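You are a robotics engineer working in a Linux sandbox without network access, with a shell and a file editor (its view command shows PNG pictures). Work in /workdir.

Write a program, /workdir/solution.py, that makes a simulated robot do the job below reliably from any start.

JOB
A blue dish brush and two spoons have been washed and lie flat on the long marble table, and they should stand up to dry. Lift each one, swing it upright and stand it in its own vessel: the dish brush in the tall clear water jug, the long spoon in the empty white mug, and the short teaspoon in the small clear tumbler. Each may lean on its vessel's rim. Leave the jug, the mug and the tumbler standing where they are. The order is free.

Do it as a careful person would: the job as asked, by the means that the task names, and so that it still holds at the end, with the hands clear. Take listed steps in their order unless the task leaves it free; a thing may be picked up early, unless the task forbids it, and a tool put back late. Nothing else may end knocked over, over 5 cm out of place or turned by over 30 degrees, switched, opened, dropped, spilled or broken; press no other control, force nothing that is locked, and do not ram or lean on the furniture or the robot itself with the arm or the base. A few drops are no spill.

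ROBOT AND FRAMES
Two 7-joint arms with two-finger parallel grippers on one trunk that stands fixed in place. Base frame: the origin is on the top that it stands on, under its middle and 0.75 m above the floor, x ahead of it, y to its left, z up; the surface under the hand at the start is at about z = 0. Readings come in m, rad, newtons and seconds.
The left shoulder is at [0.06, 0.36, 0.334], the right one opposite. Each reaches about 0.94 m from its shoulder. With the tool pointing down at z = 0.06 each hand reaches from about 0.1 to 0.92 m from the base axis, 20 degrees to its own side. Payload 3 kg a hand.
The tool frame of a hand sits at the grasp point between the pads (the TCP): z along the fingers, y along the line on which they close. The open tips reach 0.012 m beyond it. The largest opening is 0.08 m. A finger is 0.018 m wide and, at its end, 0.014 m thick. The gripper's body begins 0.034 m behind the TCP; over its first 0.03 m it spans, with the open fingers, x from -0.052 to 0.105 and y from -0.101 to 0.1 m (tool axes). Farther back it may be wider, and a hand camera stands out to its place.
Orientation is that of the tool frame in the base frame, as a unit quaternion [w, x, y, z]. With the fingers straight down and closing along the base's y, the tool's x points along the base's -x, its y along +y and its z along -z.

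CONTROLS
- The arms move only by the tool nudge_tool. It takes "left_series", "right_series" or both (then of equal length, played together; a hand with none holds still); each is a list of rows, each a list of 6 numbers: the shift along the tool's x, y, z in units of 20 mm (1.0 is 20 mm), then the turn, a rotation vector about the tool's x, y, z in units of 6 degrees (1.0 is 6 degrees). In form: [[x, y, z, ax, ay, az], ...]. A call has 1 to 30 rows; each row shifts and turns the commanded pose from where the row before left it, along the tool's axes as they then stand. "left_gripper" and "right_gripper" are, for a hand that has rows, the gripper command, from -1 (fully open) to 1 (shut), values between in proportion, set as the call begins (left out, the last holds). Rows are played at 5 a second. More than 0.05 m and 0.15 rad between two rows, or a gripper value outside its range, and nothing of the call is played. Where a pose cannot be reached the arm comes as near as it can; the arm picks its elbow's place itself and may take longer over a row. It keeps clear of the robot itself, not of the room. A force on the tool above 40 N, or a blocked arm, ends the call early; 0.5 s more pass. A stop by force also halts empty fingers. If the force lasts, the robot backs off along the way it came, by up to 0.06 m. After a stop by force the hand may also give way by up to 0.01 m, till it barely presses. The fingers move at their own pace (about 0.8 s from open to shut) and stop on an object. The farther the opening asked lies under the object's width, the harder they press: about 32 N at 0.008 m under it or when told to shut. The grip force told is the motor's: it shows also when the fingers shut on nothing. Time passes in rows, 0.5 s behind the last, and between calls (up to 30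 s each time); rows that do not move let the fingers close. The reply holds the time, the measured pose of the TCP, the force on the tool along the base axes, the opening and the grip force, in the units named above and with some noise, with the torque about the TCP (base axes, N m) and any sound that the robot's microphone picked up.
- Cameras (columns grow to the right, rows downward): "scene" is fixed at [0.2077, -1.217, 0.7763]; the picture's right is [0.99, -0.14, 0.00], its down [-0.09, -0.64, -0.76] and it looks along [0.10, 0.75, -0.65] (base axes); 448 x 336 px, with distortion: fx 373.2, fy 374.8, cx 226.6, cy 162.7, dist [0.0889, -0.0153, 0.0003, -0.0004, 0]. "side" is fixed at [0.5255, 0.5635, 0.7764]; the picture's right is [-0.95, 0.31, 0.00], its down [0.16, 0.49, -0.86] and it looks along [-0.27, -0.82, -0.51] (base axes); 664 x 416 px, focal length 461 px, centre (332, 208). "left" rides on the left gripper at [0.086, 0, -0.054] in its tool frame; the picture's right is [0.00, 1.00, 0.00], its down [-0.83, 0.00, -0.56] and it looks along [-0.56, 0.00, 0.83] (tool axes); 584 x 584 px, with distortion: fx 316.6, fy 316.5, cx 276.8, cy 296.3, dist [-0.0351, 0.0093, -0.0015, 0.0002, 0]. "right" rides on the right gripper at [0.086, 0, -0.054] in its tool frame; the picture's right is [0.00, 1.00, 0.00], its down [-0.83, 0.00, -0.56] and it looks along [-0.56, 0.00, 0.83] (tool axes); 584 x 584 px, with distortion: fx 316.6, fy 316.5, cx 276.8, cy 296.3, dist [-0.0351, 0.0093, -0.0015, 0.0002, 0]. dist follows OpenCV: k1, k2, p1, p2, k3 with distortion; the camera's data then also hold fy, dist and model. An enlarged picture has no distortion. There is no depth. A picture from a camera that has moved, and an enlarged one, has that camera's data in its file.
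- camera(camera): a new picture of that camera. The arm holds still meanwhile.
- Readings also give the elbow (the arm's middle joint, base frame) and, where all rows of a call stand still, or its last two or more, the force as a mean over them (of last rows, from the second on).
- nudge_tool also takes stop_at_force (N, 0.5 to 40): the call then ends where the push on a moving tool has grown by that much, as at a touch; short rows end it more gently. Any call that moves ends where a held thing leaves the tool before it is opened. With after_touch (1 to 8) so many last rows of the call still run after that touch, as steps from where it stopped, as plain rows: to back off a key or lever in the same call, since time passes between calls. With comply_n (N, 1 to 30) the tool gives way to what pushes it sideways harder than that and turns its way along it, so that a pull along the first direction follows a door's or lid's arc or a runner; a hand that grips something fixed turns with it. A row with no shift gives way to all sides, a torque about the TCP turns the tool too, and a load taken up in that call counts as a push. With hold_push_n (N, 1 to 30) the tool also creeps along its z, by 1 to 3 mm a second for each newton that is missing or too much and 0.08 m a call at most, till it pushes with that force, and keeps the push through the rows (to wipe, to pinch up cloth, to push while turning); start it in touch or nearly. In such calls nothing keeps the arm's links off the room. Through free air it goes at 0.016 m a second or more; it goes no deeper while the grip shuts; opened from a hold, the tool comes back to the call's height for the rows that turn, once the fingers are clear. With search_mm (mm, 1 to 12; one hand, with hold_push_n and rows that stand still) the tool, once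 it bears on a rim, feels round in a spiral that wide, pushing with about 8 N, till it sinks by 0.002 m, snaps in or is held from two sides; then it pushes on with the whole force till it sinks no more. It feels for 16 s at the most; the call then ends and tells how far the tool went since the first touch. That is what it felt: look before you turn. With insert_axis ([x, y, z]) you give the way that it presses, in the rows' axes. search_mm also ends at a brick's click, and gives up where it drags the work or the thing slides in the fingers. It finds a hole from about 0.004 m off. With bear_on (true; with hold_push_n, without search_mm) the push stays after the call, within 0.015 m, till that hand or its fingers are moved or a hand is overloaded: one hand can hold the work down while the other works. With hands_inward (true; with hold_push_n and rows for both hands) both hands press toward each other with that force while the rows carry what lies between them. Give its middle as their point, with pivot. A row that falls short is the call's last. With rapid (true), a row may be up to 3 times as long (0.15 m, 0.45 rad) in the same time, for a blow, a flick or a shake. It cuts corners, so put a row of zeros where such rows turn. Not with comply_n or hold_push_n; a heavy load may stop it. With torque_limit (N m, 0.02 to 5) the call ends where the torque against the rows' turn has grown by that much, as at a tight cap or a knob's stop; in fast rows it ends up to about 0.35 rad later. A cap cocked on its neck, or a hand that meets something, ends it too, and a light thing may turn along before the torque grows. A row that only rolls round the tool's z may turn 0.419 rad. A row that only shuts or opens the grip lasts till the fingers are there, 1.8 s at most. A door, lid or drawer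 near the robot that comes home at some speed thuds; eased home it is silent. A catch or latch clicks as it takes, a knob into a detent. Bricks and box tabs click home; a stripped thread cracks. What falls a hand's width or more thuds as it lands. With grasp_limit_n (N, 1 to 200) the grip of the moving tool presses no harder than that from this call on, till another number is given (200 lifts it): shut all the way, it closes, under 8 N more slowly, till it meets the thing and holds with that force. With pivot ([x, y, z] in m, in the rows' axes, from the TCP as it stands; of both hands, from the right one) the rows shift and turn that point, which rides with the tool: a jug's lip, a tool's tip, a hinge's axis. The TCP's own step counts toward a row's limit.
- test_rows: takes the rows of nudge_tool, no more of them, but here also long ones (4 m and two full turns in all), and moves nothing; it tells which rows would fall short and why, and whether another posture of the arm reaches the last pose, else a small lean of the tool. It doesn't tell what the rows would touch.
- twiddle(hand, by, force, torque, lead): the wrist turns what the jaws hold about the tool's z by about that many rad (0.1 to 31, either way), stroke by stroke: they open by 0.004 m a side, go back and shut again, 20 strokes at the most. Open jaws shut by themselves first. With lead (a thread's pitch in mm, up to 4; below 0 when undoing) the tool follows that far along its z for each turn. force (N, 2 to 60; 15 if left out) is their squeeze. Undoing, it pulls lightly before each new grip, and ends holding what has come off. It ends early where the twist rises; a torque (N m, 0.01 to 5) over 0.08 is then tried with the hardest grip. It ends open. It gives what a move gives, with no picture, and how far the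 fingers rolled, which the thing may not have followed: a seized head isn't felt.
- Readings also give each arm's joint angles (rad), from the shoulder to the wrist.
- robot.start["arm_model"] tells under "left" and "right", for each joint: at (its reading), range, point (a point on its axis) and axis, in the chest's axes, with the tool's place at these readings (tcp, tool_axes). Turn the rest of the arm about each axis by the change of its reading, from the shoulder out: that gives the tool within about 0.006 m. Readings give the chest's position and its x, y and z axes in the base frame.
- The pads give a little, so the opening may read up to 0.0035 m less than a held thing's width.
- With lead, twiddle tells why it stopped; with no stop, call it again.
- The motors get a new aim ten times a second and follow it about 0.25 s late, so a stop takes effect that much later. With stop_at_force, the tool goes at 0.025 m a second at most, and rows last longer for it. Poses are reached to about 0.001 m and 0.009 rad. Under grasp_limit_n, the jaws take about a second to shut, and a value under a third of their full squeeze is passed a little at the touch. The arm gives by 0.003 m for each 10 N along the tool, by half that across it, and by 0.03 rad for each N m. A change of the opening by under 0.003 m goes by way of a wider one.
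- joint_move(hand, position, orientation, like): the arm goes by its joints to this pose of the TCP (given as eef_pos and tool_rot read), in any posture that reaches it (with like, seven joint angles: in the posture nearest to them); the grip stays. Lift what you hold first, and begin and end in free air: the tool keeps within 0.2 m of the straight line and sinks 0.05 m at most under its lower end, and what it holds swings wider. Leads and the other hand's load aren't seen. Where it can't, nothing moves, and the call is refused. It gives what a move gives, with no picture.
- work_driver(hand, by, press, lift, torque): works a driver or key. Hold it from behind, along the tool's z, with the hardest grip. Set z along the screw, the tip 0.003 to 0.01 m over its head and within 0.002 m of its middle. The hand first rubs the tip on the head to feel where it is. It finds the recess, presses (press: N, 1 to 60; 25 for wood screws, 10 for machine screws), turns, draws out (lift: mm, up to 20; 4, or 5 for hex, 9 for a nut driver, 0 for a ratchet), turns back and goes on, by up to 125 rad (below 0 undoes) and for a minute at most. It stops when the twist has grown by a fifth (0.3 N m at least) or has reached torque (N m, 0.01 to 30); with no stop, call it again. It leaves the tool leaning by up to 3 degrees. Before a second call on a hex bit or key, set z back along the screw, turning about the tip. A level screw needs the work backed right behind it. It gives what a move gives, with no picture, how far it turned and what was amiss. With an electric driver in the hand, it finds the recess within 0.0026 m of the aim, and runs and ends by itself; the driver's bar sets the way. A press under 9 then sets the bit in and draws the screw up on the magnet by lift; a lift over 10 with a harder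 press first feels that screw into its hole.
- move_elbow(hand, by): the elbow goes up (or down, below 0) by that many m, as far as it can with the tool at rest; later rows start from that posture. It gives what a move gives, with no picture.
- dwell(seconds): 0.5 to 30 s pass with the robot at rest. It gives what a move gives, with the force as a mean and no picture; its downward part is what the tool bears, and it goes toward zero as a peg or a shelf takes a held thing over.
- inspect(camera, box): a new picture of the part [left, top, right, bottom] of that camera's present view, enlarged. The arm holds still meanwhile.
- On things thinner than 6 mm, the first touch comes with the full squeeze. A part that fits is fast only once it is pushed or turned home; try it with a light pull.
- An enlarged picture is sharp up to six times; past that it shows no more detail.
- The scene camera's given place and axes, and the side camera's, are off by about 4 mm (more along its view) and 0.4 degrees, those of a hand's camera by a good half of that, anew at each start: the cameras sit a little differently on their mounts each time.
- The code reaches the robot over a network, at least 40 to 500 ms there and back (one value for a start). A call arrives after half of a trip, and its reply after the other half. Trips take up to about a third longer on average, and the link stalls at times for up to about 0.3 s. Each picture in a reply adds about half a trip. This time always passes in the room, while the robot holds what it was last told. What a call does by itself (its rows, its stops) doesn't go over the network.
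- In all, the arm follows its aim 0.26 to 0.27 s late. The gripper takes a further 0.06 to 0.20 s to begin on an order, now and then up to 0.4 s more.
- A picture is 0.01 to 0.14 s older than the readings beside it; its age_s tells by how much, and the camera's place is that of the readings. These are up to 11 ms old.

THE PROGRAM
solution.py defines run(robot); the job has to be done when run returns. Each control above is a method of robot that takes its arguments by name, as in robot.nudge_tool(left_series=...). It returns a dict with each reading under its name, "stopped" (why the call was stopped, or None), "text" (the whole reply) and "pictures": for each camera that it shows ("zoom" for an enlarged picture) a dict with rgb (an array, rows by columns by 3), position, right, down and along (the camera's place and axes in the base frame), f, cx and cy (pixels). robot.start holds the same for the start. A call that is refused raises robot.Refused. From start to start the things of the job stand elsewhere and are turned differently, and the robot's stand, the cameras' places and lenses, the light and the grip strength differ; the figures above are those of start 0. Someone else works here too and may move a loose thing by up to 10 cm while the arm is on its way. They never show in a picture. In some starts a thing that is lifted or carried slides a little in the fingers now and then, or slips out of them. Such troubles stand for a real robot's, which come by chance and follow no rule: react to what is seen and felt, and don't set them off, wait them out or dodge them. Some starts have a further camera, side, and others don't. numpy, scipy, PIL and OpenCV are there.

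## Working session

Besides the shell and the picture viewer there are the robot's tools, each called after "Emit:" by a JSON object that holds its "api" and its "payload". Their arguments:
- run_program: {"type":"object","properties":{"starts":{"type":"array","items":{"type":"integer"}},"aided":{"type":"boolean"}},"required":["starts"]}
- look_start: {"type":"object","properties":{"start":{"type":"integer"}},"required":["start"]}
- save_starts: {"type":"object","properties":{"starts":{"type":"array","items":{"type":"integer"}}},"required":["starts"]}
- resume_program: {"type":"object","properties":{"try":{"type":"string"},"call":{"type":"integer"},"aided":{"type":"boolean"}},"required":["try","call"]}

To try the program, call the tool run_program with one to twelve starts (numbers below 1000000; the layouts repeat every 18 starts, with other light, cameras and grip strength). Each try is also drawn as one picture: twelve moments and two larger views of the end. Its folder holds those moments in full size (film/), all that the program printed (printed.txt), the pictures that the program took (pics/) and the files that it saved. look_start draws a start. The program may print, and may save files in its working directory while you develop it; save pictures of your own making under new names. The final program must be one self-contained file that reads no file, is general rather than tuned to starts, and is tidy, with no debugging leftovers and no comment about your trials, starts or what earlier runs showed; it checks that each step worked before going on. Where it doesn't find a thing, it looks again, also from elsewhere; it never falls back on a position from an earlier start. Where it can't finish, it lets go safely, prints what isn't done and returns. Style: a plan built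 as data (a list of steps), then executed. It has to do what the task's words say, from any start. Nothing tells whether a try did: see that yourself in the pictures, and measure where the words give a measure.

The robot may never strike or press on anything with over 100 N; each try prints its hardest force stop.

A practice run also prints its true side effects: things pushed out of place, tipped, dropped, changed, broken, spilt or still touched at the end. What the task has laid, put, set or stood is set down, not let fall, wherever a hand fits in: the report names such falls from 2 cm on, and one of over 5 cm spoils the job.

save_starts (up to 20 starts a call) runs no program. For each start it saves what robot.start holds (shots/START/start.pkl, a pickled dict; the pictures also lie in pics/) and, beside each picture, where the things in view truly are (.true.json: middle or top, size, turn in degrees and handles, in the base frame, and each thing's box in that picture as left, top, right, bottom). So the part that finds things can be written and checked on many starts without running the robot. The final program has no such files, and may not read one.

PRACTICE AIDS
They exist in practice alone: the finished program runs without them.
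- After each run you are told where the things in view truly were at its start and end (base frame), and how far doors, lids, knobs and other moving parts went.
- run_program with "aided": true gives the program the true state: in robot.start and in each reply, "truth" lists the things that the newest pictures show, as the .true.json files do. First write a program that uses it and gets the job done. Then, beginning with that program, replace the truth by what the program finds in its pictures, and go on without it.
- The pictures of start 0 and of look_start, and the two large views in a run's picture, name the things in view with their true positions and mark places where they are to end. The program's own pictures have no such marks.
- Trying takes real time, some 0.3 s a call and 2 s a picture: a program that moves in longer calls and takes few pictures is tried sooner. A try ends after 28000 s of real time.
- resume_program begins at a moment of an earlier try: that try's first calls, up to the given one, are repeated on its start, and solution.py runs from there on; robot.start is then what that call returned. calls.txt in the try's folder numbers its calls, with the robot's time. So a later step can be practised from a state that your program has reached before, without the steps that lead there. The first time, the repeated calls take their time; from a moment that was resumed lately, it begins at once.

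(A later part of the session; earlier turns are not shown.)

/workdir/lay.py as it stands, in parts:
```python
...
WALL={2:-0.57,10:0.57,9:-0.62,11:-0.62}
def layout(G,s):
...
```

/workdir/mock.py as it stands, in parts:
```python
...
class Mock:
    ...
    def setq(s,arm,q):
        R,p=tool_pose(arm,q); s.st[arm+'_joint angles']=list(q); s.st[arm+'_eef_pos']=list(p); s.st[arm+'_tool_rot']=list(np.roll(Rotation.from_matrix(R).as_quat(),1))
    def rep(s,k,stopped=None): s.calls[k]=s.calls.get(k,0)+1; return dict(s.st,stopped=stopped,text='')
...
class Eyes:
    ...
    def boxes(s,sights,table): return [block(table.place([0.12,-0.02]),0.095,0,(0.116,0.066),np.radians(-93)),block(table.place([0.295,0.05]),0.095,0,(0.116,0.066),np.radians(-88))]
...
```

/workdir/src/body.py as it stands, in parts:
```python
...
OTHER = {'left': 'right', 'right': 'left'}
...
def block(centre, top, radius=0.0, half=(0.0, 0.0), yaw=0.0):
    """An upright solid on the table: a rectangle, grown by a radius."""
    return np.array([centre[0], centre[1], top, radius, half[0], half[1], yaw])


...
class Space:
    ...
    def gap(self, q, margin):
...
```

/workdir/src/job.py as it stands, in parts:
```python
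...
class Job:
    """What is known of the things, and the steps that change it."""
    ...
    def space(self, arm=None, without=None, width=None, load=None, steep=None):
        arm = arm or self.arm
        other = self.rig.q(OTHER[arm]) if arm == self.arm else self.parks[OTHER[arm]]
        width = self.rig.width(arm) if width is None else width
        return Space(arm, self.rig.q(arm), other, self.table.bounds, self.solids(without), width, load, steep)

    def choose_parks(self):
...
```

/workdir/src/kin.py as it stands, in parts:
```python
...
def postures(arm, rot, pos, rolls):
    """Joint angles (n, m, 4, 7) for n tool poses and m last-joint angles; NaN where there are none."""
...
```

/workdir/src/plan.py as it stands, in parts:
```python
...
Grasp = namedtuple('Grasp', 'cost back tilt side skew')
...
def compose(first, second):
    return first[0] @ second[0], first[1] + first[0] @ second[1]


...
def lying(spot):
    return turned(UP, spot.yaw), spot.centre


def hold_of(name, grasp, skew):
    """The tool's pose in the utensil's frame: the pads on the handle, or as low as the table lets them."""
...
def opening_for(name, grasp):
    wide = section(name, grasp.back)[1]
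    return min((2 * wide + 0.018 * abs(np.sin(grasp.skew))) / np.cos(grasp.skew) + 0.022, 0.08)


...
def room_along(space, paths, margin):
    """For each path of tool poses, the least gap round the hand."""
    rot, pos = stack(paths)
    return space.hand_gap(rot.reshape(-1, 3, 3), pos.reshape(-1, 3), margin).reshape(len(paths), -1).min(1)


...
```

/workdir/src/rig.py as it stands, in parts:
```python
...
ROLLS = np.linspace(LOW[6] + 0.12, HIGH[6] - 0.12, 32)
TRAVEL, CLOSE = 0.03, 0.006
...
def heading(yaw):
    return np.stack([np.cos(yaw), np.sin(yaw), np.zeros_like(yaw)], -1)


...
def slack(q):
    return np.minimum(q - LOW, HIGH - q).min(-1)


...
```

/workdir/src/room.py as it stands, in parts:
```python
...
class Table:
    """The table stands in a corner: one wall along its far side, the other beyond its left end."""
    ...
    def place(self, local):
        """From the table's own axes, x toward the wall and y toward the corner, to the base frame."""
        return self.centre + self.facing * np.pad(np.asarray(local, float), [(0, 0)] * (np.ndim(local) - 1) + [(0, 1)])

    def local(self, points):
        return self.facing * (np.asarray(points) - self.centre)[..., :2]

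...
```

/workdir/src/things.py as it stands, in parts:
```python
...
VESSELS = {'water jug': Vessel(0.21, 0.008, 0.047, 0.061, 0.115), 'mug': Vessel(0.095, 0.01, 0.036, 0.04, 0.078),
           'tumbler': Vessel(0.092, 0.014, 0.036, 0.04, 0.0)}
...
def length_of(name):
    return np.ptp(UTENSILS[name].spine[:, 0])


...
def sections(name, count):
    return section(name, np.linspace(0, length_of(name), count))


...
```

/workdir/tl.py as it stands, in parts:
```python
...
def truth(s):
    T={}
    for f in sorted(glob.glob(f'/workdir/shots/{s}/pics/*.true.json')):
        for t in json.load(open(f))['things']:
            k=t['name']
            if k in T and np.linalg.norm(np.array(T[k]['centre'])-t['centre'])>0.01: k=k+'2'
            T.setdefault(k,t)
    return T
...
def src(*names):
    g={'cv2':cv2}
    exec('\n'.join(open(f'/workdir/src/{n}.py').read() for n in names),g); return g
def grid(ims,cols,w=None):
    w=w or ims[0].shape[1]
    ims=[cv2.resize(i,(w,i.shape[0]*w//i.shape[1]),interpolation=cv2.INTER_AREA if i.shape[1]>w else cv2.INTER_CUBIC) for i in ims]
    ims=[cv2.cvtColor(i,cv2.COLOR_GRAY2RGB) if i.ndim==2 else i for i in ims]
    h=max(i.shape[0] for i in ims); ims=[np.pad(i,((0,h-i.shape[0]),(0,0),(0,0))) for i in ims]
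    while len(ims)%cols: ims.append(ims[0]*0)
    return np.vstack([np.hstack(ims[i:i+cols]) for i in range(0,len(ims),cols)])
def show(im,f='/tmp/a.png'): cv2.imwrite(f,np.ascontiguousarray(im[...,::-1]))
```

```bash
cd /workdir; cat src/rig.py src/room.py src/sight.py src/dev.py src/eyes_truth.py; cat tl.py mock.py
```

```text
# ---------------------------------------------------------------- driving the arms
CAMERA_PLACE = np.array([0.086, 0, -0.054])
CAMERA_AXES = np.array([[0, 1, 0], [-0.8275, 0, -0.5613], [-0.5613, 0, 0.8275]]).T
ROLLS = np.linspace(LOW[6] + 0.12, HIGH[6] - 0.12, 32)
TRAVEL, CLOSE = 0.03, 0.006
UP = np.array([0., 0, 1])


class Setback(Exception):
    """A step did not work as planned; it may be tried anew."""


def heading(yaw):
    return np.stack([np.cos(yaw), np.sin(yaw), np.zeros_like(yaw)], -1)


def turned(axis, angle):
    return Rotation.from_rotvec(np.asarray(axis) * np.asarray(angle)[..., None]).as_matrix()


def camera_pose(eye, target, down):
    """The tool pose that puts the hand camera at eye, looking at target, with the picture's down toward down."""
    along = unit(np.subtract(target, eye))
    down = unit(down - dot(down, along)[..., None] * along)
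    rot = np.stack([np.cross(down, along), down, along], -1) @ CAMERA_AXES.T
    return rot, eye - rot @ CAMERA_PLACE


def blend(first, second, count):
    """So many poses on the straight way from the first pose to the second, which is the last of them."""
    share = np.arange(1, count + 1)[:, None] / count
    swing = Rotation.from_matrix(first[0].T @ second[0]).as_rotvec()
    return list(zip(first[0] @ Rotation.from_rotvec(share * swing).as_matrix(), first[1] + share * (second[1] - first[1])))


def slack(q):
    return np.minimum(q - LOW, HIGH - q).min(-1)


class Rig:
    """The robot with its latest readings."""

    def __init__(self, robot):
        self.robot, self.state = robot, dict(robot.start)
        self.aim = {arm: self.pose(arm) for arm in OTHER}
        self.rng = np.random.default_rng(0)

    def q(self, arm):
        return np.array(self.state[arm + '_joint angles'])

    def pose(self, arm):
        rot = Rotation.from_quat(np.roll(self.state[arm + '_tool_rot'], -1)).as_matrix()
        return rot, np.array(self.state[arm + '_eef_pos'])

    def width(self, arm):
        return self.state[arm + '_grip_width']

    def picture(self, camera):
        return self.robot.camera(camera=camera)['pictures'][camera]

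    def rows(self, arm, poses):
        rows, (rot, pos) = [], self.aim[arm]
        for next_rot, next_pos in poses:
            swing = Rotation.from_matrix(rot.T @ next_rot).as_rotvec()
            rows.append(np.r_[rot.T @ (next_pos - pos) / 0.02, swing / np.radians(6)].tolist())
            rot, pos = next_rot, next_pos
        return rows

    def steps(self, arm, corners, step):
        poses, last = [], self.aim[arm]
        for corner in corners:
            swing = Rotation.from_matrix(last[0].T @ corner[0]).magnitude()
            poses += blend(last, corner, int(max(np.linalg.norm(corner[1] - last[1]) / step, swing / 0.08)) + 1)
            last = corner
        return poses

    def reaches(self, arm, corners):
        reply = self.robot.test_rows(**{arm + '_series': self.rows(arm, self.steps(arm, corners, 0.04)[:30])})
        return 'fall short' not in reply['text']

    def slide(self, arm, corners, step=0.02, **options):
        """Moves the tool in straight lines through these poses; tells why it stopped early, if it did."""
        poses = self.steps(arm, corners, step)
        for first in range(0, len(poses), 30):
            part = poses[first:first + 30]
            self.state = self.robot.nudge_tool(**{arm + '_series': self.rows(arm, part)}, **options)
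            missed = np.linalg.norm(self.pose(arm)[1] - part[-1][1]) > 0.004
            self.aim[arm] = self.pose(arm) if self.state['stopped'] or missed else part[-1]
            if self.state['stopped'] or missed:
                return self.state['stopped'] or 'fell short'
        return None

    def grip(self, arm, width, **options):
        orders = {arm + '_series': [[0] * 6] * 3, arm + '_gripper': float(np.clip(1 - width / 0.04, -1, 1))}
        self.state = self.robot.nudge_tool(**orders, **options)

    def hop(self, arm, q):
        rot, pos = tool_pose(arm, q)
        orientation = np.roll(Rotation.from_matrix(rot).as_quat(), 1)
        try:
            self.state = self.robot.joint_move(hand=arm, position=pos.tolist(), orientation=orientation.tolist(), like=q.tolist())
        except self.robot.Refused:
            if not self.reaches(arm, [(rot, pos)]) or self.slide(arm, [(rot, pos)], 0.03):
                raise Setback(f'the {arm} arm cannot go on along its way')
            return
        self.aim[arm] = self.pose(arm) if self.state['stopped'] else (rot, pos)
        if self.state['stopped']:
            raise Setback(self.state['stopped'])

    def travel(self, space, goal):
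        """Takes the arm to these joint angles in short hops, planning anew where it strays."""
        arm = space.arm
        for _ in range(4):
            path = space.route(self.q(arm), goal, TRAVEL, self.rng)
            if path is None:
                raise Setback(f'no clear way for the {arm} arm')
            hops = [q for a, b in zip(path, path[1:]) for q in np.linspace(a, b, int(np.abs(a - b).max() / 0.45) + 2)[1:]]
            for q in hops:
                self.hop(arm, q)
                if np.abs(self.q(arm) - q).max() > 0.15:
                    break
            else:
                return
        raise Setback(f'the {arm} arm does not keep to its way')


# ---------------------------------------------------------------- the table
class Table:
    """The table stands in a corner: one wall along its far side, the other beyond its left end."""
    HALF = np.array([0.38, 0.7])

    def __init__(self, centre):
        self.centre = np.array([centre[0], centre[1], 0.0])
        self.facing = 1.0 if centre[0] > 0 else -1.0
        corners = self.place(np.array([[-1.2, -1.2], self.HALF + [0.028, 0.15]]))
        self.bounds = corners.min(0), corners.max(0) + 0.95 * UP

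    def place(self, local):
        """From the table's own axes, x toward the wall and y toward the corner, to the base frame."""
        return self.centre + self.facing * np.pad(np.asarray(local, float), [(0, 0)] * (np.ndim(local) - 1) + [(0, 1)])

    def local(self, points):
        return self.facing * (np.asarray(points) - self.centre)[..., :2]

    def inset(self, points):
        return (self.HALF - np.abs(self.local(points))).min(-1)

    def cells(self, size):
        x, y = (np.arange(size / 2 - half, half, size) for half in self.HALF)
        return self.place(np.stack(np.meshgrid(x, y), -1).reshape(-1, 2))


# ---------------------------------------------------------------- pictures of the table
def ring(radius, count):
    return radius * heading(np.arange(count) * 2 * np.pi / count)


def pedestal(y):
    """Clouds of points whose outlines cover an arm's fixed foot."""
    plate = np.array([(x, side * half, z) for x, half in ((-0.154, 0.06), (-0.09, 0.095), (0.045, 0.095), (0.072, 0.05))
                      for side in (-1, 1) for z in (0, 0.02)])
    hump = np.array([(-0.15, side * 0.05, z) for side in (-1, 1) for z in (0.0, 0.07)])
    column = ring(0.062, 12)
    return [cloud + [0.06, y, 0] for cloud in (plate, np.vstack([hump, column, column + 0.14 * UP]), np.vstack([column, column + 0.26 * UP]))]


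FIXTURES = pedestal(-0.36) + pedestal(0.36) + [np.vstack([ring(0.046, 14), ring(0.046, 14) + 0.04 * UP]),
                                               np.vstack([ring(0.022, 8), ring(0.022, 8) + 0.09 * UP]),
                                               np.array([(x, y, z) for x in (-0.128, 0.08) for y in (-0.034, 0.034) for z in (0.07, 0.105)])]
BASES = np.array([(x, y, z, r) for y in (-0.36, 0.36) for x, z, r in ((0.06, 0.05, 0.07), (0.06, 0.14, 0.062), (-0.02, 0.05, 0.07))]
                 + [(*p, r) for a, b, r in MAST for p in np.linspace(a, b, int(np.linalg.norm(np.subtract(a, b)) / r / 1.2) + 1)])


class Sight(View):
    """A picture, in shades that do not depend on the light, with the parts that the robot hides."""

    def __init__(self, picture, camera, state):
        super().__init__(picture)
        self.shown = 1 - self.robot_outline(camera, state).astype(np.float32)
        smooth = np.log(cv2.GaussianBlur(self.rgb.astype(np.float32), (0, 0), 0.7) + 6)
        self.light = smooth.mean(-1)
        tint = cv2.GaussianBlur(smooth[..., :2] - smooth[..., 1:], (0, 0), 1.0)
        usable = tint[(self.light > np.median(self.light)) & (self.rgb.max(-1) < 250)]
        self.tint = tint - np.median(usable[usable.sum(1) < np.percentile(usable.sum(1), 45)], 0)

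    def robot_outline(self, camera, state):
        mask = np.zeros(self.rgb.shape[:2], np.uint8)
        clouds = list(FIXTURES)
        balls = [np.c_[np.linspace(*MAST[0][:2], 60), np.full(60, 0.021)]]
        for arm in OTHER:
            q, width = state[arm + '_joint angles'], state[arm + '_grip_width']
            parts = BALLS[BALLS[:, 0] < 6] if arm == camera else np.vstack([BALLS, finger_balls(width)])
            balls.append(np.c_[ball_places(arm, q, parts)[0], parts[:, 4] + 0.006])
            if arm == camera:
                mask[int(0.905 * len(mask)):] = 1
                rot, pos = self.axes @ CAMERA_AXES.T, self.eye - self.axes @ CAMERA_AXES.T @ CAMERA_PLACE
                for levels in (((0.013, 0, 0.016), (-0.013, 0, 0.018)), ((-0.012, 0.006, 0.018), (-0.036, 0.012, 0.032))):
                    clouds += [pos + np.array([(x, side * (width / 2 + y), z) for z, *ys in levels for y in ys for x in (-0.011, 0.011)]) @ rot.T
                               for side in (-1, 1)]
        balls, (rows, columns) = np.vstack(balls), mask.shape
        rays = unit(self.rays(grid_of((1.5, 1.5), (columns, rows), 4)[..., :2]))
        far = np.linalg.norm(balls[:, :3] - self.eye, axis=1)
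        off = np.arccos(np.clip(rays @ unit(balls[:, :3] - self.eye).T, -1, 1)) - np.arcsin(np.minimum(balls[:, 3] / far, 1))
        mask[cv2.resize(off.min(1).reshape(len(range(2, rows + 1, 4)), -1), (columns, rows)) < 0] = 1
        for cloud in clouds:
            ahead = cloud[(cloud - self.eye) @ self.axes[:, 2] > 0.01]
            if len(ahead) > 2:
                cv2.fillConvexPoly(mask, cv2.convexHull(self.project(ahead).round().astype(np.int32)), 1)
        return mask

    def sample(self, layer, points):
        """The values of a layer of this picture where these points appear; zero outside."""
        pixels = self.project(points).astype(np.float32)
        flat = np.pad(pixels.reshape(-1, 2), ((0, -(pixels.size // 2) % 1024), (0, 0))).reshape(-1, 1024, 2)
        values = cv2.remap(layer, flat, None, cv2.INTER_LINEAR)
        return values.reshape(-1, *layer.shape[2:])[:pixels.size // 2].reshape(pixels.shape[:-1] + layer.shape[2:])


def grid_of(low, high, step, height=0.0):
    x, y = np.meshgrid(np.arange(low[0], high[0], step), np.arange(low[1], high[1], step))
    return np.stack([x, y, np.full_like(x, height)], -1)


def find_table(sights):
    """Lays the table's outline where the pictures show most marble inside it and least round it."""
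    step = 0.01
    cells = grid_of((-0.9, -1.5), (0.9, 1.5), step)
    votes, weights = 0, 0.3
    for sight in sights:
        marble = np.clip((0.28 - np.linalg.norm(sight.tint, axis=-1)) / 0.08, -1, 1)
        weight = sight.sample(sight.shown, cells) * (sight.eye[2] / np.linalg.norm(cells - sight.eye, axis=-1)) ** 2
        votes, weights = votes + weight * sight.sample(marble, cells), weights + weight
    evidence = (votes / weights).astype(np.float32)
    size = np.round(2 * Table.HALF / step).astype(int)
    inside, around = (cv2.boxFilter(evidence, -1, tuple(size + rim), normalize=False, borderType=cv2.BORDER_CONSTANT) for rim in (1, 17))
    score = 2 * inside - around
    score[(np.abs(cells[..., :2]) > Table.HALF - [0.05, 0.4]).any(-1)] = -np.inf
    return Table(cells.reshape(-1, 3)[score.argmax()])


def find_boxes(sights, table):
    """Solids for the boxes: where every picture shows the orange of their lids at a lid's height."""
    step, top = 0.005, 0.09
    cells = grid_of(table.centre[:2] - Table.HALF, table.centre[:2] + Table.HALF, step, top)
    votes, weights = 0, 0.2
    for sight in sights:
        orange = ((sight.tint[..., 0] > 0.12) & (sight.tint[..., 1] > 0.3)).astype(np.float32)
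        weight = sight.sample(sight.shown, cells) * ((sight.eye[2] - top) / np.linalg.norm(cells - sight.eye, axis=-1)) ** 3
        votes, weights = votes + weight * sight.sample(orange, cells), weights + weight
    lids = cv2.morphologyEx((votes > 0.62 * weights).astype(np.uint8), cv2.MORPH_OPEN, np.ones((4, 4)))
    solids = []
    for outline in cv2.findContours(lids, cv2.RETR_EXTERNAL, cv2.CHAIN_APPROX_SIMPLE)[0]:
        centre, size, angle = cv2.minAreaRect(outline)
        if min(size) * step > 0.05:
            solids.append(block(cells[0, 0, :2] + step * np.array(centre), top + 0.004, 0, step * (np.array(size) + 1) / 2, np.radians(angle)))
    return solids


import time, json, pickle
np.set_printoptions(precision=3, suppress=True, linewidth=200)
LOG = {'t0': time.time(), 'n': 0, 'truth': {}}
def note(*a):
    a = [tuple(round(float(v), 3) for v in x) if type(x).__name__ == 'Grasp' else round(float(x), 4) if isinstance(x, float) else x for x in a]
    print('[%d %ds]' % (LOG['n'], time.time() - LOG['t0']), *a, flush=True)
def remember(reply):
    seen = set()
    for t in reply.get('truth', []):
        k = t['name'] if t['name'] in UTENSILS or t['name'] in VESSELS else (t['name'], round(t['centre'][0], 1))
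        LOG['truth'][k] = t
class spy:
    def __init__(s, robot):
        s.r, s.start, s.Refused, s.f = robot, robot.start, robot.Refused, open('log.jsonl', 'w'); remember(s.start)
    def __getattr__(s, k):
        def call(**kw):
            try: r = getattr(s.r, k)(**kw)
            except s.Refused as e:
                note('REFUSED', k, e); s.f.write(json.dumps({'n': LOG['n'], 'call': k, 'kw': kw, 'refused': str(e)}) + '\n'); raise
            LOG['n'] += 1; remember(r)
            s.f.write(json.dumps({'n': LOG['n'], 'call': k, 'kw': kw, 'reply': {a: b for a, b in r.items() if a not in ('pictures',) and (a != 'text' or k == 'test_rows')}}, default=str) + '\n'); s.f.flush()
            if k == 'test_rows' and 'fall short' in r['text']: note('TEST', r['text'][:200])
            if r.get('stopped') and 'as much as was asked' not in r['stopped']: note('STOP', k, r['stopped'][:200])
            return r
        return call
class Eyes:
    def __init__(s, robot): s.robot = robot; s.all = []
    def sight(s, picture, camera, state):
        import inspect
        s.all.append(dict(n=LOG['n'], camera=camera, why=[f.function for f in inspect.stack()[1:5]], task=LOG.get('task'), picture={k: v for k, v in picture.items() if k != 'rgb'}, state={k: v for k, v in state.items() if k not in ('pictures', 'truth', 'text', 'arm_model')}, truth=dict(LOG['truth'])))
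        pickle.dump(s.all, open('sights.pkl', 'wb')); return Sight(picture, camera, state)
    def boxes(s, sights, table):
        note('boxes', [np.r_[table.local(b[:3]), b[4:]] for b in find_boxes(sights, table)] if sights[-1] else '')
        return [block(table.place([0.12, -0.02]), 0.095, 0, (0.116, 0.066), np.radians(-93)), block(table.place([0.295, 0.05]), 0.095, 0, (0.116, 0.066), np.radians(-88))]
    def find(s, name, sights=None, table=None):
        t = LOG['truth'][name]; a = np.radians(t['yaw'])
        return Spot(np.array(t['centre']) * [1, 1, 0] - heading(a) * {'water jug': 0.025, 'mug': 0.017}.get(name, 0), a)
    def refind(s, name, sight, old): return s.find(name)
    def hold(s, name, sight, pose, old):
        t = LOG['truth'][name]; R, p = pose; c = R.T @ (t['centre'] - p); h = R.T @ (t['handles'][0] - p)
        cz, hu, hz = {'spoon': (0.009, -0.026, 0.008), 'teaspoon': (0.007, -0.019, 0.007), 'dish brush': (0.02, -0.065, 0.013)}[name]
        def miss(x):
            H = inverse(hanging(name, x[0], x[1], 0, (x[2], 0, 0.009)))
            return np.r_[H[1] + H[0] @ [0, 0, cz] - c, H[1] + H[0] @ [hu, 0, hz] - h, 0.3 * (x[2] + 0.006)]
        from scipy.optimize import least_squares
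        x = least_squares(miss, [0.03, 0.2, -0.006]).x
        note('hold', name, 'back %.3f pitch %.1f x %.4f' % (x[0], np.degrees(x[1]), x[2]), 'y %.4f' % c[1], 'tilt', t['tilt'])
        return hanging(name, x[0], x[1], 0, (x[2], 0, 0.009))
import pickle,json,glob,numpy as np
def truth(s):
    T={}
    for f in sorted(glob.glob(f'/workdir/shots/{s}/pics/*.true.json')):
        for t in json.load(open(f))['things']:
            k=t['name']
            if k in T and np.linalg.norm(np.array(T[k]['centre'])-t['centre'])>0.01: k=k+'2'
            T.setdefault(k,t)
    return T
def start(s): return pickle.load(open(f'/workdir/shots/{s}/start.pkl','rb'))
import cv2,os
np.set_printoptions(precision=3,suppress=True,linewidth=200)
def loadpic(f):
    f=f.replace('.png',''); d=json.load(open(f+'.json')); d['rgb']=cv2.imread(f+'.png')[...,::-1].copy(); return d
def src(*names):
    g={'cv2':cv2}
    exec('\n'.join(open(f'/workdir/src/{n}.py').read() for n in names),g); return g
def grid(ims,cols,w=None):
    w=w or ims[0].shape[1]
    ims=[cv2.resize(i,(w,i.shape[0]*w//i.shape[1]),interpolation=cv2.INTER_AREA if i.shape[1]>w else cv2.INTER_CUBIC) for i in ims]
    ims=[cv2.cvtColor(i,cv2.COLOR_GRAY2RGB) if i.ndim==2 else i for i in ims]
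    h=max(i.shape[0] for i in ims); ims=[np.pad(i,((0,h-i.shape[0]),(0,0),(0,0))) for i in ims]
    while len(ims)%cols: ims.append(ims[0]*0)
    return np.vstack([np.hstack(ims[i:i+cols]) for i in range(0,len(ims),cols)])
def show(im,f='/tmp/a.png'): cv2.imwrite(f,np.ascontiguousarray(im[...,::-1]))
import os; os.environ['OMP_NUM_THREADS']=os.environ['OPENBLAS_NUM_THREADS']='1'
from lay import *
import sys,time,io,contextlib,traceback
G=src('kin','cam','body','rig','things','plan','room','sight','dev','job','main'); globals().update(G)
TY={0:-.08,1:-.18,2:.03,3:.22,4:.27,5:.12,6:-.18,7:.02,8:.12,9:.13,10:.22,11:.23,12:-.08,13:.02,14:.12,15:-.08,16:-.18,17:-.08}
class Mock:
    class Refused(Exception): pass
    def __init__(s,k,seed=None):
        s.start=start(k); s.st={a:b for a,b in s.start.items() if a not in('pictures','text')}; s.W=layout(G,k)[0]; s.held=None; s.n=0; s.calls={}; s.done={}
        w=WALL.get(k,0.67); s.table=Table([w-0.38*np.sign(w),TY[k]])
        if seed is not None:
            rng=np.random.default_rng(seed*100+k)
            for n in rng.choice(list(s.W),2,replace=False):
                for _ in range(200):
                    sp=Spot(s.W[n].centre+heading(rng.uniform(0,7))*rng.uniform(0.04,0.1),s.W[n].yaw+rng.uniform(-.3,.3))
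                    pts=np.array([sp.centre+heading(sp.yaw)*p[0] for p in sections(n,9)[0]]) if n in UTENSILS else sp.centre[None]; r=0.02 if n in UTENSILS else VESSELS[n].outer+0.005
                    sol=[x for m in s.W if m!=n for x in solids_of(m,s.W[m])]+Eyes.boxes(None,0,s.table)+[block((0,0),1,0.045),block((.06,.36),1,0.06),block((.06,-.36),1,0.06)]
                    if min(block_distance(pts,x).min() for x in sol)>r and s.table.inset(pts).min()>r: s.W[n]=sp;break
    def setq(s,arm,q):
        R,p=tool_pose(arm,q); s.st[arm+'_joint angles']=list(q); s.st[arm+'_eef_pos']=list(p); s.st[arm+'_tool_rot']=list(np.roll(Rotation.from_matrix(R).as_quat(),1))
    def rep(s,k,stopped=None): s.calls[k]=s.calls.get(k,0)+1; return dict(s.st,stopped=stopped,text='')
    def joint_move(s,hand,position,orientation,like): s.setq(hand,np.array(like)); return s.rep('j')
    def play(s,arm,rows,guard=False):
        q=np.array(s.st[arm+'_joint angles']); R,p=tool_pose(arm,q)
        for r in rows:
            p=p+R@np.array(r[:3])*0.02; R=R@Rotation.from_rotvec(np.array(r[3:])*np.radians(6)).as_matrix()
            q2=follow(arm,q[None],R[None],p[None])[0]
            if not slack(q2)>0: return q,'short'
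            q=q2
            if guard and s.held and s.held[2]:
                n,H,_=s.held; T=compose((R,p),inverse(H)); v=dict(zip(UTENSILS,VESSELS))[n]
                if (T[1]+T[0]@section(n,length_of(n))[0])[2]<VESSELS[v].floor-0.0005 and r[2]!=0 and (R@r[:3])[2]<-0.9*np.linalg.norm(r[:3]): return q,'as much as was asked'
        return q,None
    def test_rows(s,**kw):
        (k,rows),=kw.items(); return {'text':'fall short' if s.play(k[:-7],rows)[1] else ''}
    def nudge_tool(s,**kw):
        arm='left' if 'left_series' in kw else 'right'; g=kw.get(arm+'_gripper'); pose=tool_pose(arm,np.array(s.st[arm+'_joint angles']))
        if g is not None:
            s.st[arm+'_grip_width']=0.04*(1-g)
            if g==1:
                for n in UTENSILS:
                    if n not in s.W: continue
                    H=compose(inverse(lying(s.W[n])),pose); pts=sections(n,100)[0]; d=np.linalg.norm(pts-H[1],axis=1)
                    if d.min()<0.018:
                        back=d.argmin()/99*length_of(n); hang=back<0.045 and H[0][0,2]>0.5
                        a=np.arctan2(H[0][0,1],-H[0][1,1]) if H[0][1,1]<0 else np.arctan2(-H[0][0,1],H[0][1,1]); c=pts[d.argmin()]; T=turned(UP,-a); H=compose((T,c-T@c),H)
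                        s.held=[n,H,None]; s.back=back; s.canhang=hang; s.st[arm+'_grip_width']=0.01
            elif s.held:
                n,H,hung=s.held; T=compose(pose,inverse(H)); s.held=None
                if hung: s.done[n]=T; del s.W[n]
                else: s.W[n]=Spot(T[1]*[1,1,0],np.arctan2(T[0][1,0],T[0][0,0]))
        q,why=s.play(arm,kw[arm+'_series'],'stop_at_force' in kw); s.setq(arm,q)
        if s.held and not s.held[2] and s.canhang and s.st[arm+'_eef_pos'][2]>0.09: s.held[1:]=hanging(s.held[0],s.back,UTENSILS[s.held[0]].droop+0.05),True
        return s.rep('n',why if why!='short' else None)
    def camera(s,camera): s.rep('c'); return {'pictures':{camera:None}}
class Eyes:
    def __init__(s,robot): s.r=robot
    def sight(s,*a): return None
    def boxes(s,sights,table): return [block(table.place([0.12,-0.02]),0.095,0,(0.116,0.066),np.radians(-93)),block(table.place([0.295,0.05]),0.095,0,(0.116,0.066),np.radians(-88))]
    def find(s,name,*a): return s.r.W[name]
    refind=find
    def hold(s,name,*a): return s.r.held[1]
if __name__=='__main__':
    verbose='-v' in sys.argv
    for a in sys.argv[1:]:
        if a=='-v': continue
        k,*seed=map(int,a.split(':')); r=Mock(k,*seed); G['Eyes']=Eyes; G['spy']=lambda r:r; G['find_table']=lambda s:r.table; LOG['t0']=t0=time.time()
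        out=io.StringIO()
        with contextlib.redirect_stdout(sys.stdout if verbose else out):
            try: G['run'](r)
            except Exception: print('CRASH',traceback.format_exc()[-700:])
        L=out.getvalue().split('\n'); o=out.getvalue()
        print(a,'done',len(r.done),r.calls,'%ds'%(time.time()-t0),' | '.join(' '.join(l.split()[2:]).replace('dish brush','brush').split('Spot')[0][:62] for l in L if '] shift' in l),sorted(set(l for l in L if l.startswith(('setback','NOT')))),o[o.index('CRASH'):] if 'CRASH' in o else '',flush=True)
```

```bash
cd /workdir; cat runs/016_start36/printed.txt | cut -c1-220; cat lay.py; python3 - <<'E'
import json
for l in open('runs/016_start36/log.jsonl'):
    d=json.loads(l)
    if 48<=d['n']<=62 and 'reply' in d:
        r=d['reply']; arm=[a for a in('left','right') if any(k.startswith(a) for k in d['kw']) or d['kw'].get('hand')==a]
        if not arm or 'time' not in r: print(d['n'],d['call']); continue
        a=arm[0]; print(d['n'],d['call'],{k:v for k,v in d['kw'].items() if 'series' not in k and k not in('position','orientation','like')},r.get(a+'_eef_pos'),r.get(a+'_force'),r.get(a+'_grip_width'),r.get('stopped'),[(t['centre'],t['yaw'],t['tilt']) for t in r.get('truth',[]) if t['name']=='spoon'])
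E
```

```text
[2 4s] table [ 0.28 -0.08  0.  ] right {'left': array([ 0.  , -0.7 ,  0.  ,  2.25,  0.  ,  1.55,  0.  ]), 'right': array([-1.6 , -0.7 ,  0.  ,  2.25,  0.  ,  1.55,  0.  ])}
[26 55s] boxes [array([0.3  , 0.053, 0.067, 0.116, 0.04 ]), array([ 0.127, -0.018,  0.115,  0.066,  1.525]), array([-0.353, -0.37 ,  0.033,  0.03 ,  1.571]), array([-0.35 , -0.637,  0.065,  0.033,  1.571])]
[26 55s] table [ 0.29 -0.08  0.  ] [array([ 0.41 , -0.1  ,  0.095,  0.   ,  0.116,  0.066, -1.623]), array([ 0.585, -0.03 ,  0.095,  0.   ,  0.116,  0.066, -1.536]), array([0.45, 0.42, 0.27, 0.  , 0.22, 0.22, 0.  ])]
[26 55s] -- lift spoon
[26 67s] shift right spoon (0.257, 0.085, -0.175, -1.0, 0.0) Spot(centre=array([ 0.242, -0.015,  0.   ]), yaw=np.float64(-1.1519173063162575)) 1.9713
[42 107s] lift right spoon (0.0, 0.036, 0.785, 1.0, 0.0) 2.592
setback: the fingers came down on something beside the spoon
[62 174s] -- lift dish brush
[62 174s] lift right dish brush (1.2, 0.028, 0.785, 1.0, 0.209) 4.9404
[81 218s] hold dish brush back 0.030 pitch 45.2 x -0.0019 y -0.0018 tilt 2
[81 218s] -- bring dish brush
setback: there is no room for the hand over the water jug
Traceback (most recent call last):
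  File "solution.py", line 1189, in run
    step(job, name, vessel)
    ~~~~^^^^^^^^^^^^^^^^^^^
  File "solution.py", line 1135, in bring
    raise Setback(f'there is no room for the hand over the {vessel}')
<run_path>.Setback: there is no room for the hand over the water jug

During handling of the above exception, another exception occurred:

Traceback (most recent call last):
  File "solution.py", line 1192, in run
    job.recover(name, (*setback.args, None)[1])
    ~~~~~~~~~~~^^^^^^^^^^^^^^^^^^^^^^^^^^^^^^^^
  File "solution.py", line 1170, in recover
    raise RuntimeError('held')
RuntimeError: held
from tl import *
WALL={2:-0.57,10:0.57,9:-0.62,11:-0.62}
def layout(G,s):
    T=truth(s); Spot=G['Spot']; h=G['heading']; W={}
    for n,t in T.items():
        if n in G['UTENSILS'] or n in G['VESSELS']:
            a=np.radians(t['yaw']); c=np.array(t['centre'])*[1,1,0]-h(a)*{'water jug':0.025,'mug':0.017}.get(n,0); W[n]=Spot(c,a)
    w=WALL.get(s,0.67)
    b=(np.array([-0.7,-1.3,0]),np.array([w,0.66,0.95])) if w>0 else (np.array([w,-0.66,0]),np.array([0.7,1.3,0.95]))
    sol=[G['block'](t['centre'],0.095,0,(0.113,0.063),np.radians(t['yaw'])) for n,t in T.items() if n.startswith('bamboo')]
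    return W,b,sol
48 joint_move {'hand': 'right'} [0.2395, -0.007, 0.1864] [-1.2, -0.1, -0.1] 0.0344 None [([0.243, -0.015, 0.009], -66.0, 0)]
49 test_rows
50 nudge_tool {} [0.24, -0.0075, 0.0641] [0.0, 0.5, -0.5] 0.0344 None [([0.243, -0.015, 0.009], -66.0, 0)]
51 camera
52 nudge_tool {'stop_at_force': 4} [0.2297, 0.0146, 0.0404] [0.1, 0.1, 0.5] 0.0344 None [([0.243, -0.015, 0.009], -66.0, 0)]
53 nudge_tool {'stop_at_force': 3} [0.2216, 0.0314, 0.0214] [-0.7, 0.5, -0.5] 0.0344 None [([0.243, -0.015, 0.009], -66.0, 0)]
54 nudge_tool {'stop_at_force': 3} [0.219, 0.0385, 0.019] [-0.1, -0.6, 0.6] 0.0344 None [([0.243, -0.015, 0.009], -66.0, 0)]
55 nudge_tool {'stop_at_force': 2.5} [0.2194, 0.0388, 0.0181] [0.1, -0.2, 1.2] 0.0344 stopped in row 3 (right hand): the force on the tool changed by as much as was asked; the commanded pose now lies on the row's line, as far along as the tool got [([0.243, -0.015, 0.009], -66.0, 0)]
56 nudge_tool {'right_gripper': 0.14} [0.2193, 0.0388, 0.0181] [0.1, -1.0, 1.1] 0.0344 None [([0.243, -0.015, 0.009], -66.0, 0)]
57 nudge_tool {} [0.2398, -0.0065, 0.1861] [-0.2, -0.2, 0.8] 0.0344 None [([0.243, -0.015, 0.009], -66.0, 0)]
58 joint_move {'hand': 'right'} [0.2434, 0.0441, 0.2818] [-0.9, -0.2, -0.8] 0.0344 None [([0.243, -0.015, 0.009], -66.0, 0)]
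59 joint_move {'hand': 'right'} [0.23, 0.0821, 0.368] [-0.1, -0.1, 0.6] 0.0344 None [([0.243, -0.015, 0.009], -66.0, 0)]
60 camera
61 joint_move {'hand': 'right'} [0.2581, 0.016, 0.3217] [-0.2, -0.6, -0.4] 0.0344 None [([0.243, -0.015, 0.009], -66.0, 0)]
62 camera
```

```bash
cd /workdir; cat > draw.py <<'E'
from lay import *
import sys
G=src('kin','cam','body','rig','things','plan','room'); globals().update(G)
TY={0:-.08,1:-.18,2:.03,3:.22,4:.27,5:.12,6:-.18,7:.02,8:.12,9:.13,10:.22,11:.23,12:-.08,13:.02,14:.12,15:-.08,16:-.18,17:-.08}
def draw(k,S=450):
    W,b,sol=layout(G,k); w=WALL.get(k,0.67); t=Table([w-0.38*np.sign(w),TY[k]])
    im=np.full((int(.86*S),int(1.1*S),3),255,np.uint8)
    P=lambda p:tuple(int(v) for v in ((0.35-t.local(np.r_[p[:2],0])[1])*S,(0.43-t.local(np.r_[p[:2],0])[0])*S))
    cv2.rectangle(im,P(t.place(-t.HALF)),P(t.place(t.HALF)),(0,0,0))
    for y in(-.36,.36):
        for x in np.linspace(-.01,.062,5): cv2.circle(im,P(np.array([x,y])),int(.104*S),(255,200,200),-1)
        cv2.circle(im,P(np.array([.06,y])),int(.06*S),(200,0,0))
    cv2.circle(im,P(np.zeros(2)),int(.045*S),(200,0,0)); cv2.line(im,P(np.array([-.1,0])),P(np.array([.06,0])),(200,100,0),int(.06*S))
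    for s in [block(t.place([0.12,-0.02]),0.095,0,(0.116,0.066),np.radians(-93)),block(t.place([0.295,0.05]),0.095,0,(0.116,0.066),np.radians(-88))]:
        cv2.polylines(im,[np.array([P(np.r_[s[:2],0]+heading(s[6])*a*s[4]+heading(s[6]+np.pi/2)*b*s[5]) for a,b in((1,1),(1,-1),(-1,-1),(-1,1))])],True,(255,128,0))
    for n,s in W.items():
        if n in VESSELS:
            v=VESSELS[n]; cv2.circle(im,P(s.centre),int(v.outer*S),(0,150,0),2); cv2.line(im,P(s.centre),P(s.centre+heading(s.yaw)*v.handle),(0,150,0),2); cv2.putText(im,n[0],P(s.centre),0,.5,(0,0,0))
        else:
            p,wd,_=sections(n,40)
            for a,r in zip(p,wd): cv2.circle(im,P(s.centre+heading(s.yaw)*a[0]),max(1,int(r*S)),(0,0,255) if 'brush' in n else (80,80,80),-1)
    cv2.putText(im,str(k),(5,20),0,.7,(0,0,0),2); return im
if __name__=='__main__':
    show(grid([draw(int(k)) for k in sys.argv[1:]],3))
E
python3 draw.py 0 1 2 3 4 5 6 7 8; cp /tmp/a.png /tmp/b.png; python3 draw.py 9 10 11 12 13 14 15 16 17; python3 -c "
from tl import *
for k in (1,2,6,9): t=truth(k)['teaspoon']; print(k,t['centre'],t['yaw'],t['tilt'])"
```

```text
1 [0.054, -0.277, 0.007] -176.0 0
2 [-0.066, 0.366, 0.007] 129.0 0
6 [-0.065, -0.462, 0.007] 81.0 0
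9 [-0.044, 0.425, 0.007] 77.0 0
```

View /tmp/b.png

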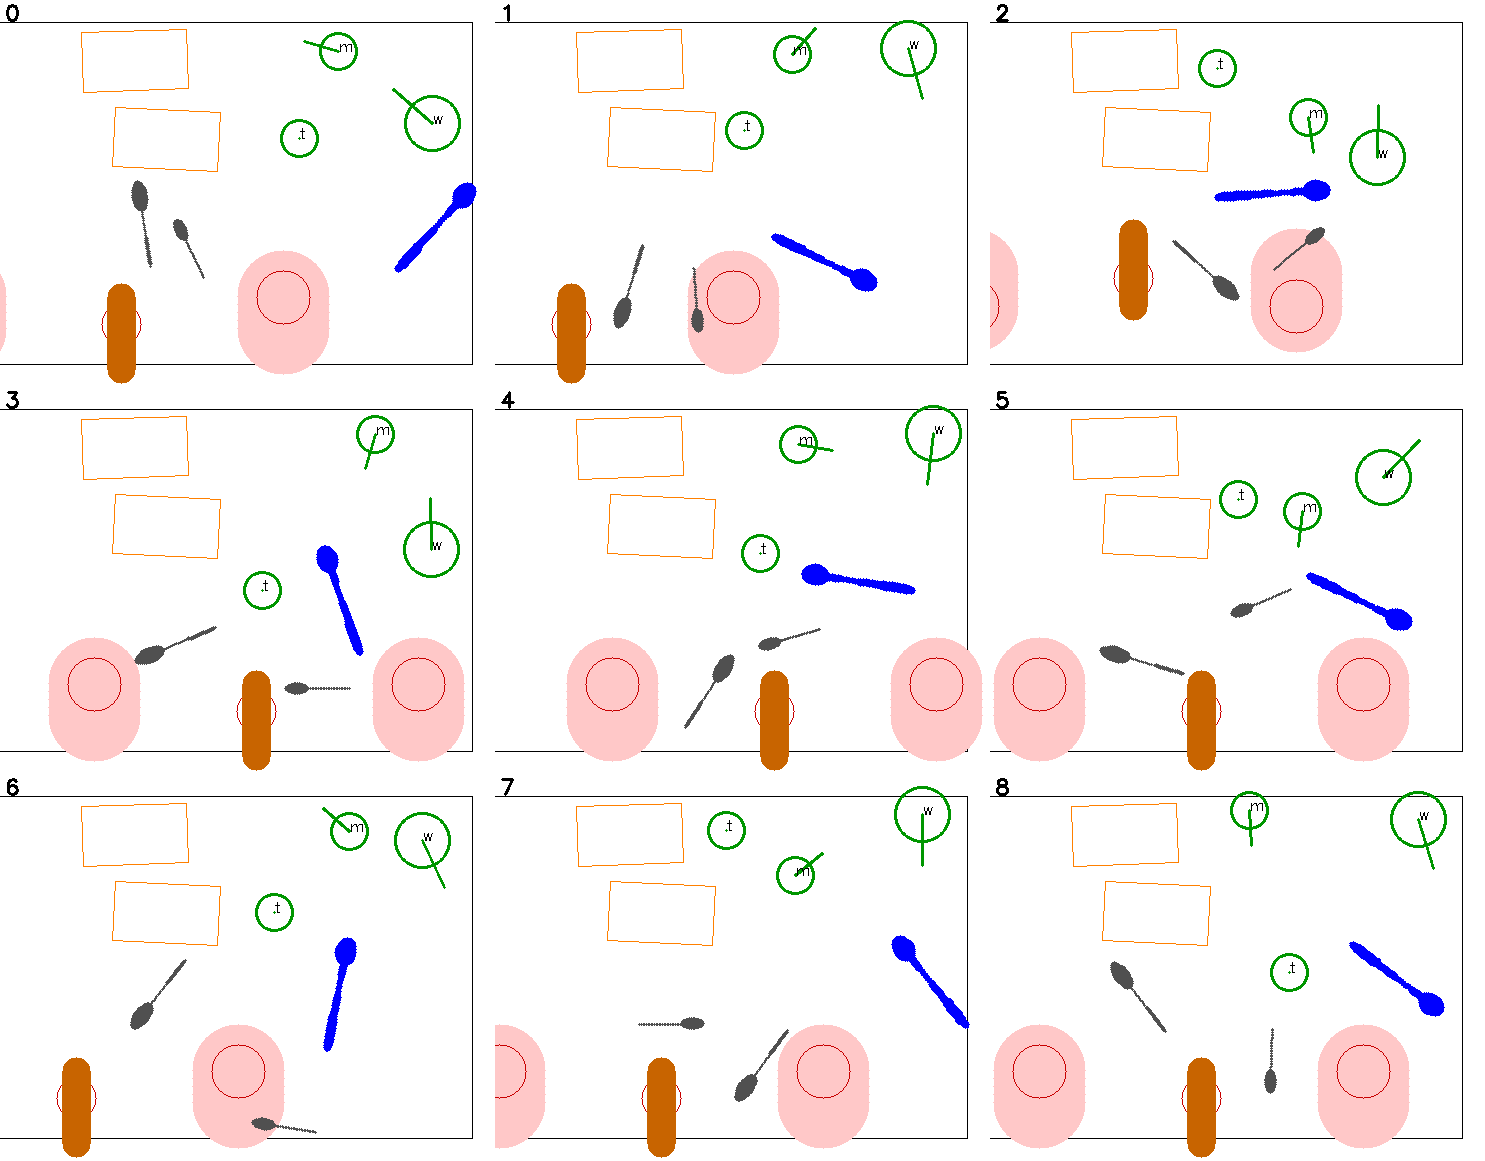

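View /tmp/a.png

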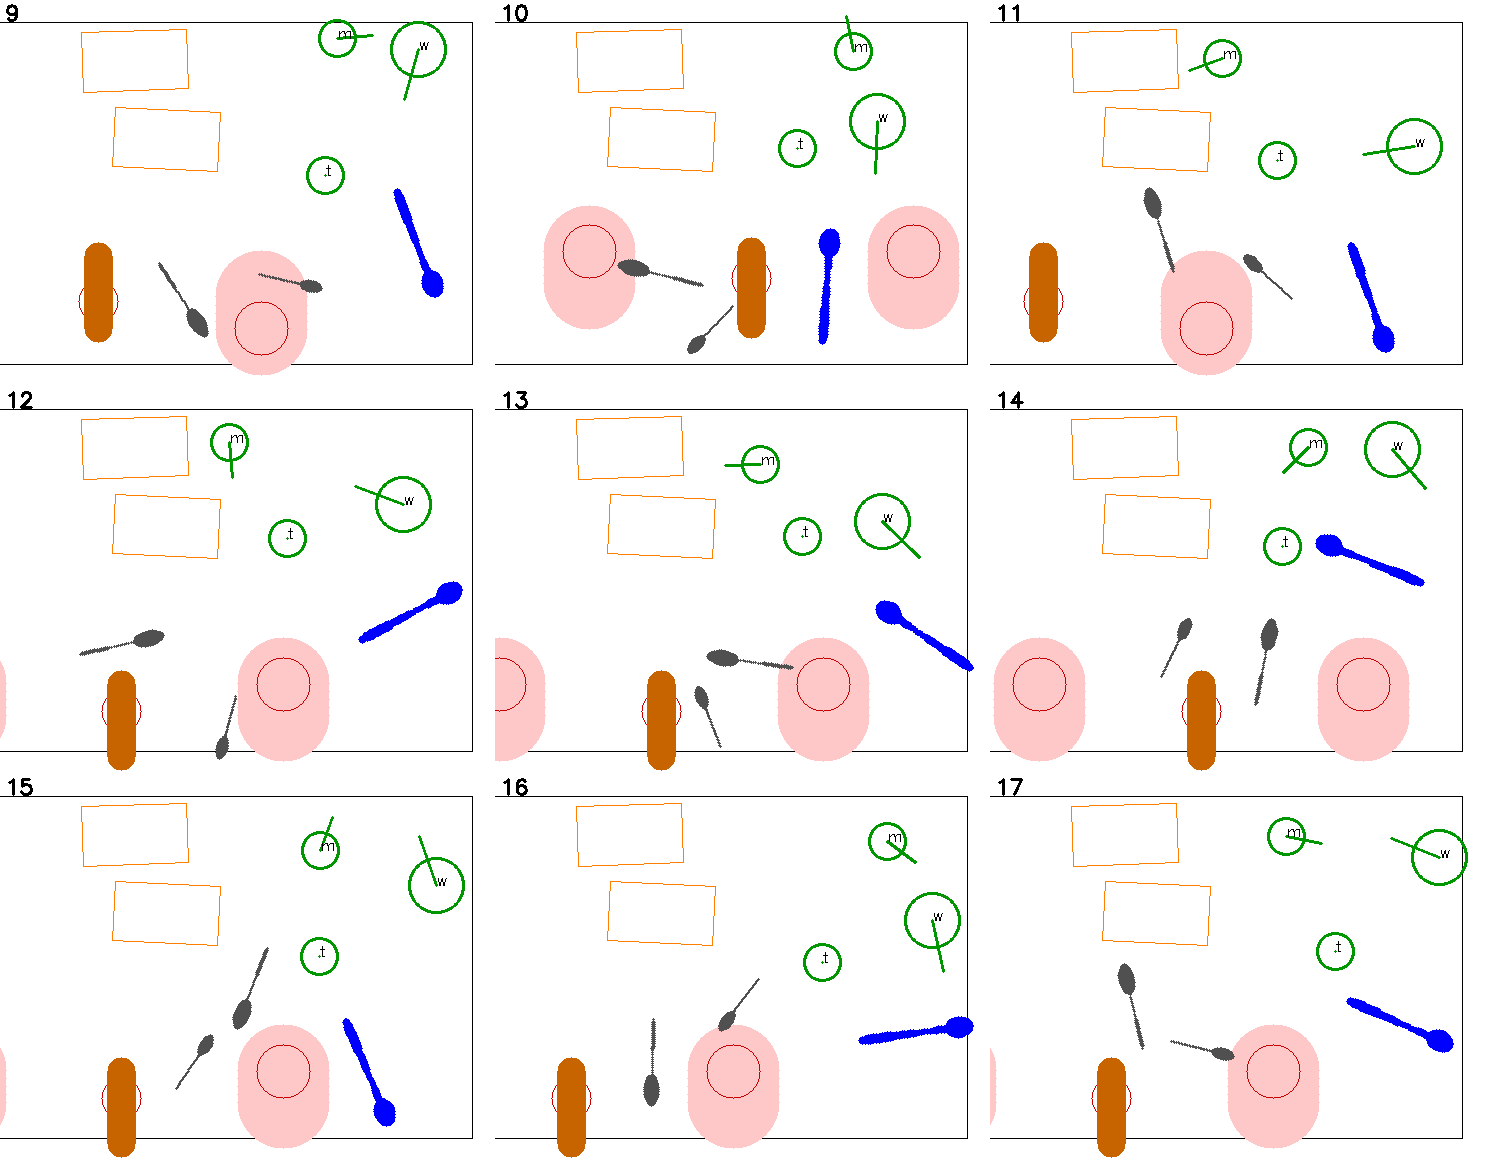

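```bash
cd /workdir; cat > an13.py <<'E'
from mock import *
import itertools
def mkjob(k):
    r=Mock(k); G['Eyes']=Eyes; job=Job(r); job.table=r.table; job.clutter=Eyes.boxes(None,0,r.table)+[block(r.table.place([0.16,0.5]),0.27,0,(0.22,0.22))]
    job.choose_parks(); job.spots=dict(r.W)
    for a in OTHER: r.setq(a,job.parks[a])
    job.rig.state=r.rep('x'); job.arm=job.main; return job,r
if __name__=='__main__':
  for k in (1,2,9):
    job,r=mkjob(k); name='teaspoon'; here=job.spots[name]; L=length_of(name)
    gs=[Grasp(0,b,np.radians(t),s,np.radians(sk)) for b in (0.005,0.012,0.03,0.05,0.07,0.09,0.105,0.116,0.13) for t in (0,20,-20,33,-33,45,-45,55,-55,62,-62,68,-68) for s in (1,-1) for sk in range(-60,61,15) if t*s>-25]
    poses=[compose(lying(here),hold_of(name,g,g.skew)) for g in gs]
    for arm in OTHER:
      out=[]
      for wlo,w in ((0,0.034),(0.034,0.046),(0.046,0.062)):
        sp=job.space(arm,name,w); ch=[i for i,g in enumerate(gs) if wlo<opening_for(name,g)<=w]
        room=room_along(sp,[[poses[i]] for i in ch],CLOSE)
        for i,g in zip(ch,room):
            if g>-0.003:
                q=postures(arm,poses[i][0],poses[i][1],ROLLS).reshape(-1,7); q=q[slack(q)>0.1]
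                ag=sp.gap(q,CLOSE).max() if len(q) else -9
                out.append((ag,g,gs[i]))
      out.sort(key=lambda o:-o[0]); print(k,arm,len(out),sum(o[0]>0 for o in out))
      for ag,g,x in out[:7]: print('   arm %.4f hand %.4f back %.3f tilt %d side %d skew %d'%(ag,g,x.back,round(np.degrees(x.tilt)),x.side,round(np.degrees(x.skew))))
E
python3 an13.py
```

```text
1 left 0 0
1 right 0 0
2 left 0 0
2 right 0 0
9 left 4 4
   arm 0.0017 hand 0.0017 back 0.130 tilt -55 side -1 skew 30
   arm 0.0017 hand 0.0017 back 0.130 tilt -55 side -1 skew 0
   arm 0.0017 hand 0.0017 back 0.130 tilt -55 side -1 skew 15
   arm 0.0017 hand 0.0017 back 0.130 tilt -55 side -1 skew -15
9 right 4 0
   arm -9.0000 hand 0.0017 back 0.130 tilt -55 side -1 skew 0
   arm -9.0000 hand 0.0017 back 0.130 tilt -55 side -1 skew -15
   arm -9.0000 hand 0.0017 back 0.130 tilt -55 side -1 skew 15
   arm -9.0000 hand 0.0017 back 0.130 tilt -55 side -1 skew 30
```

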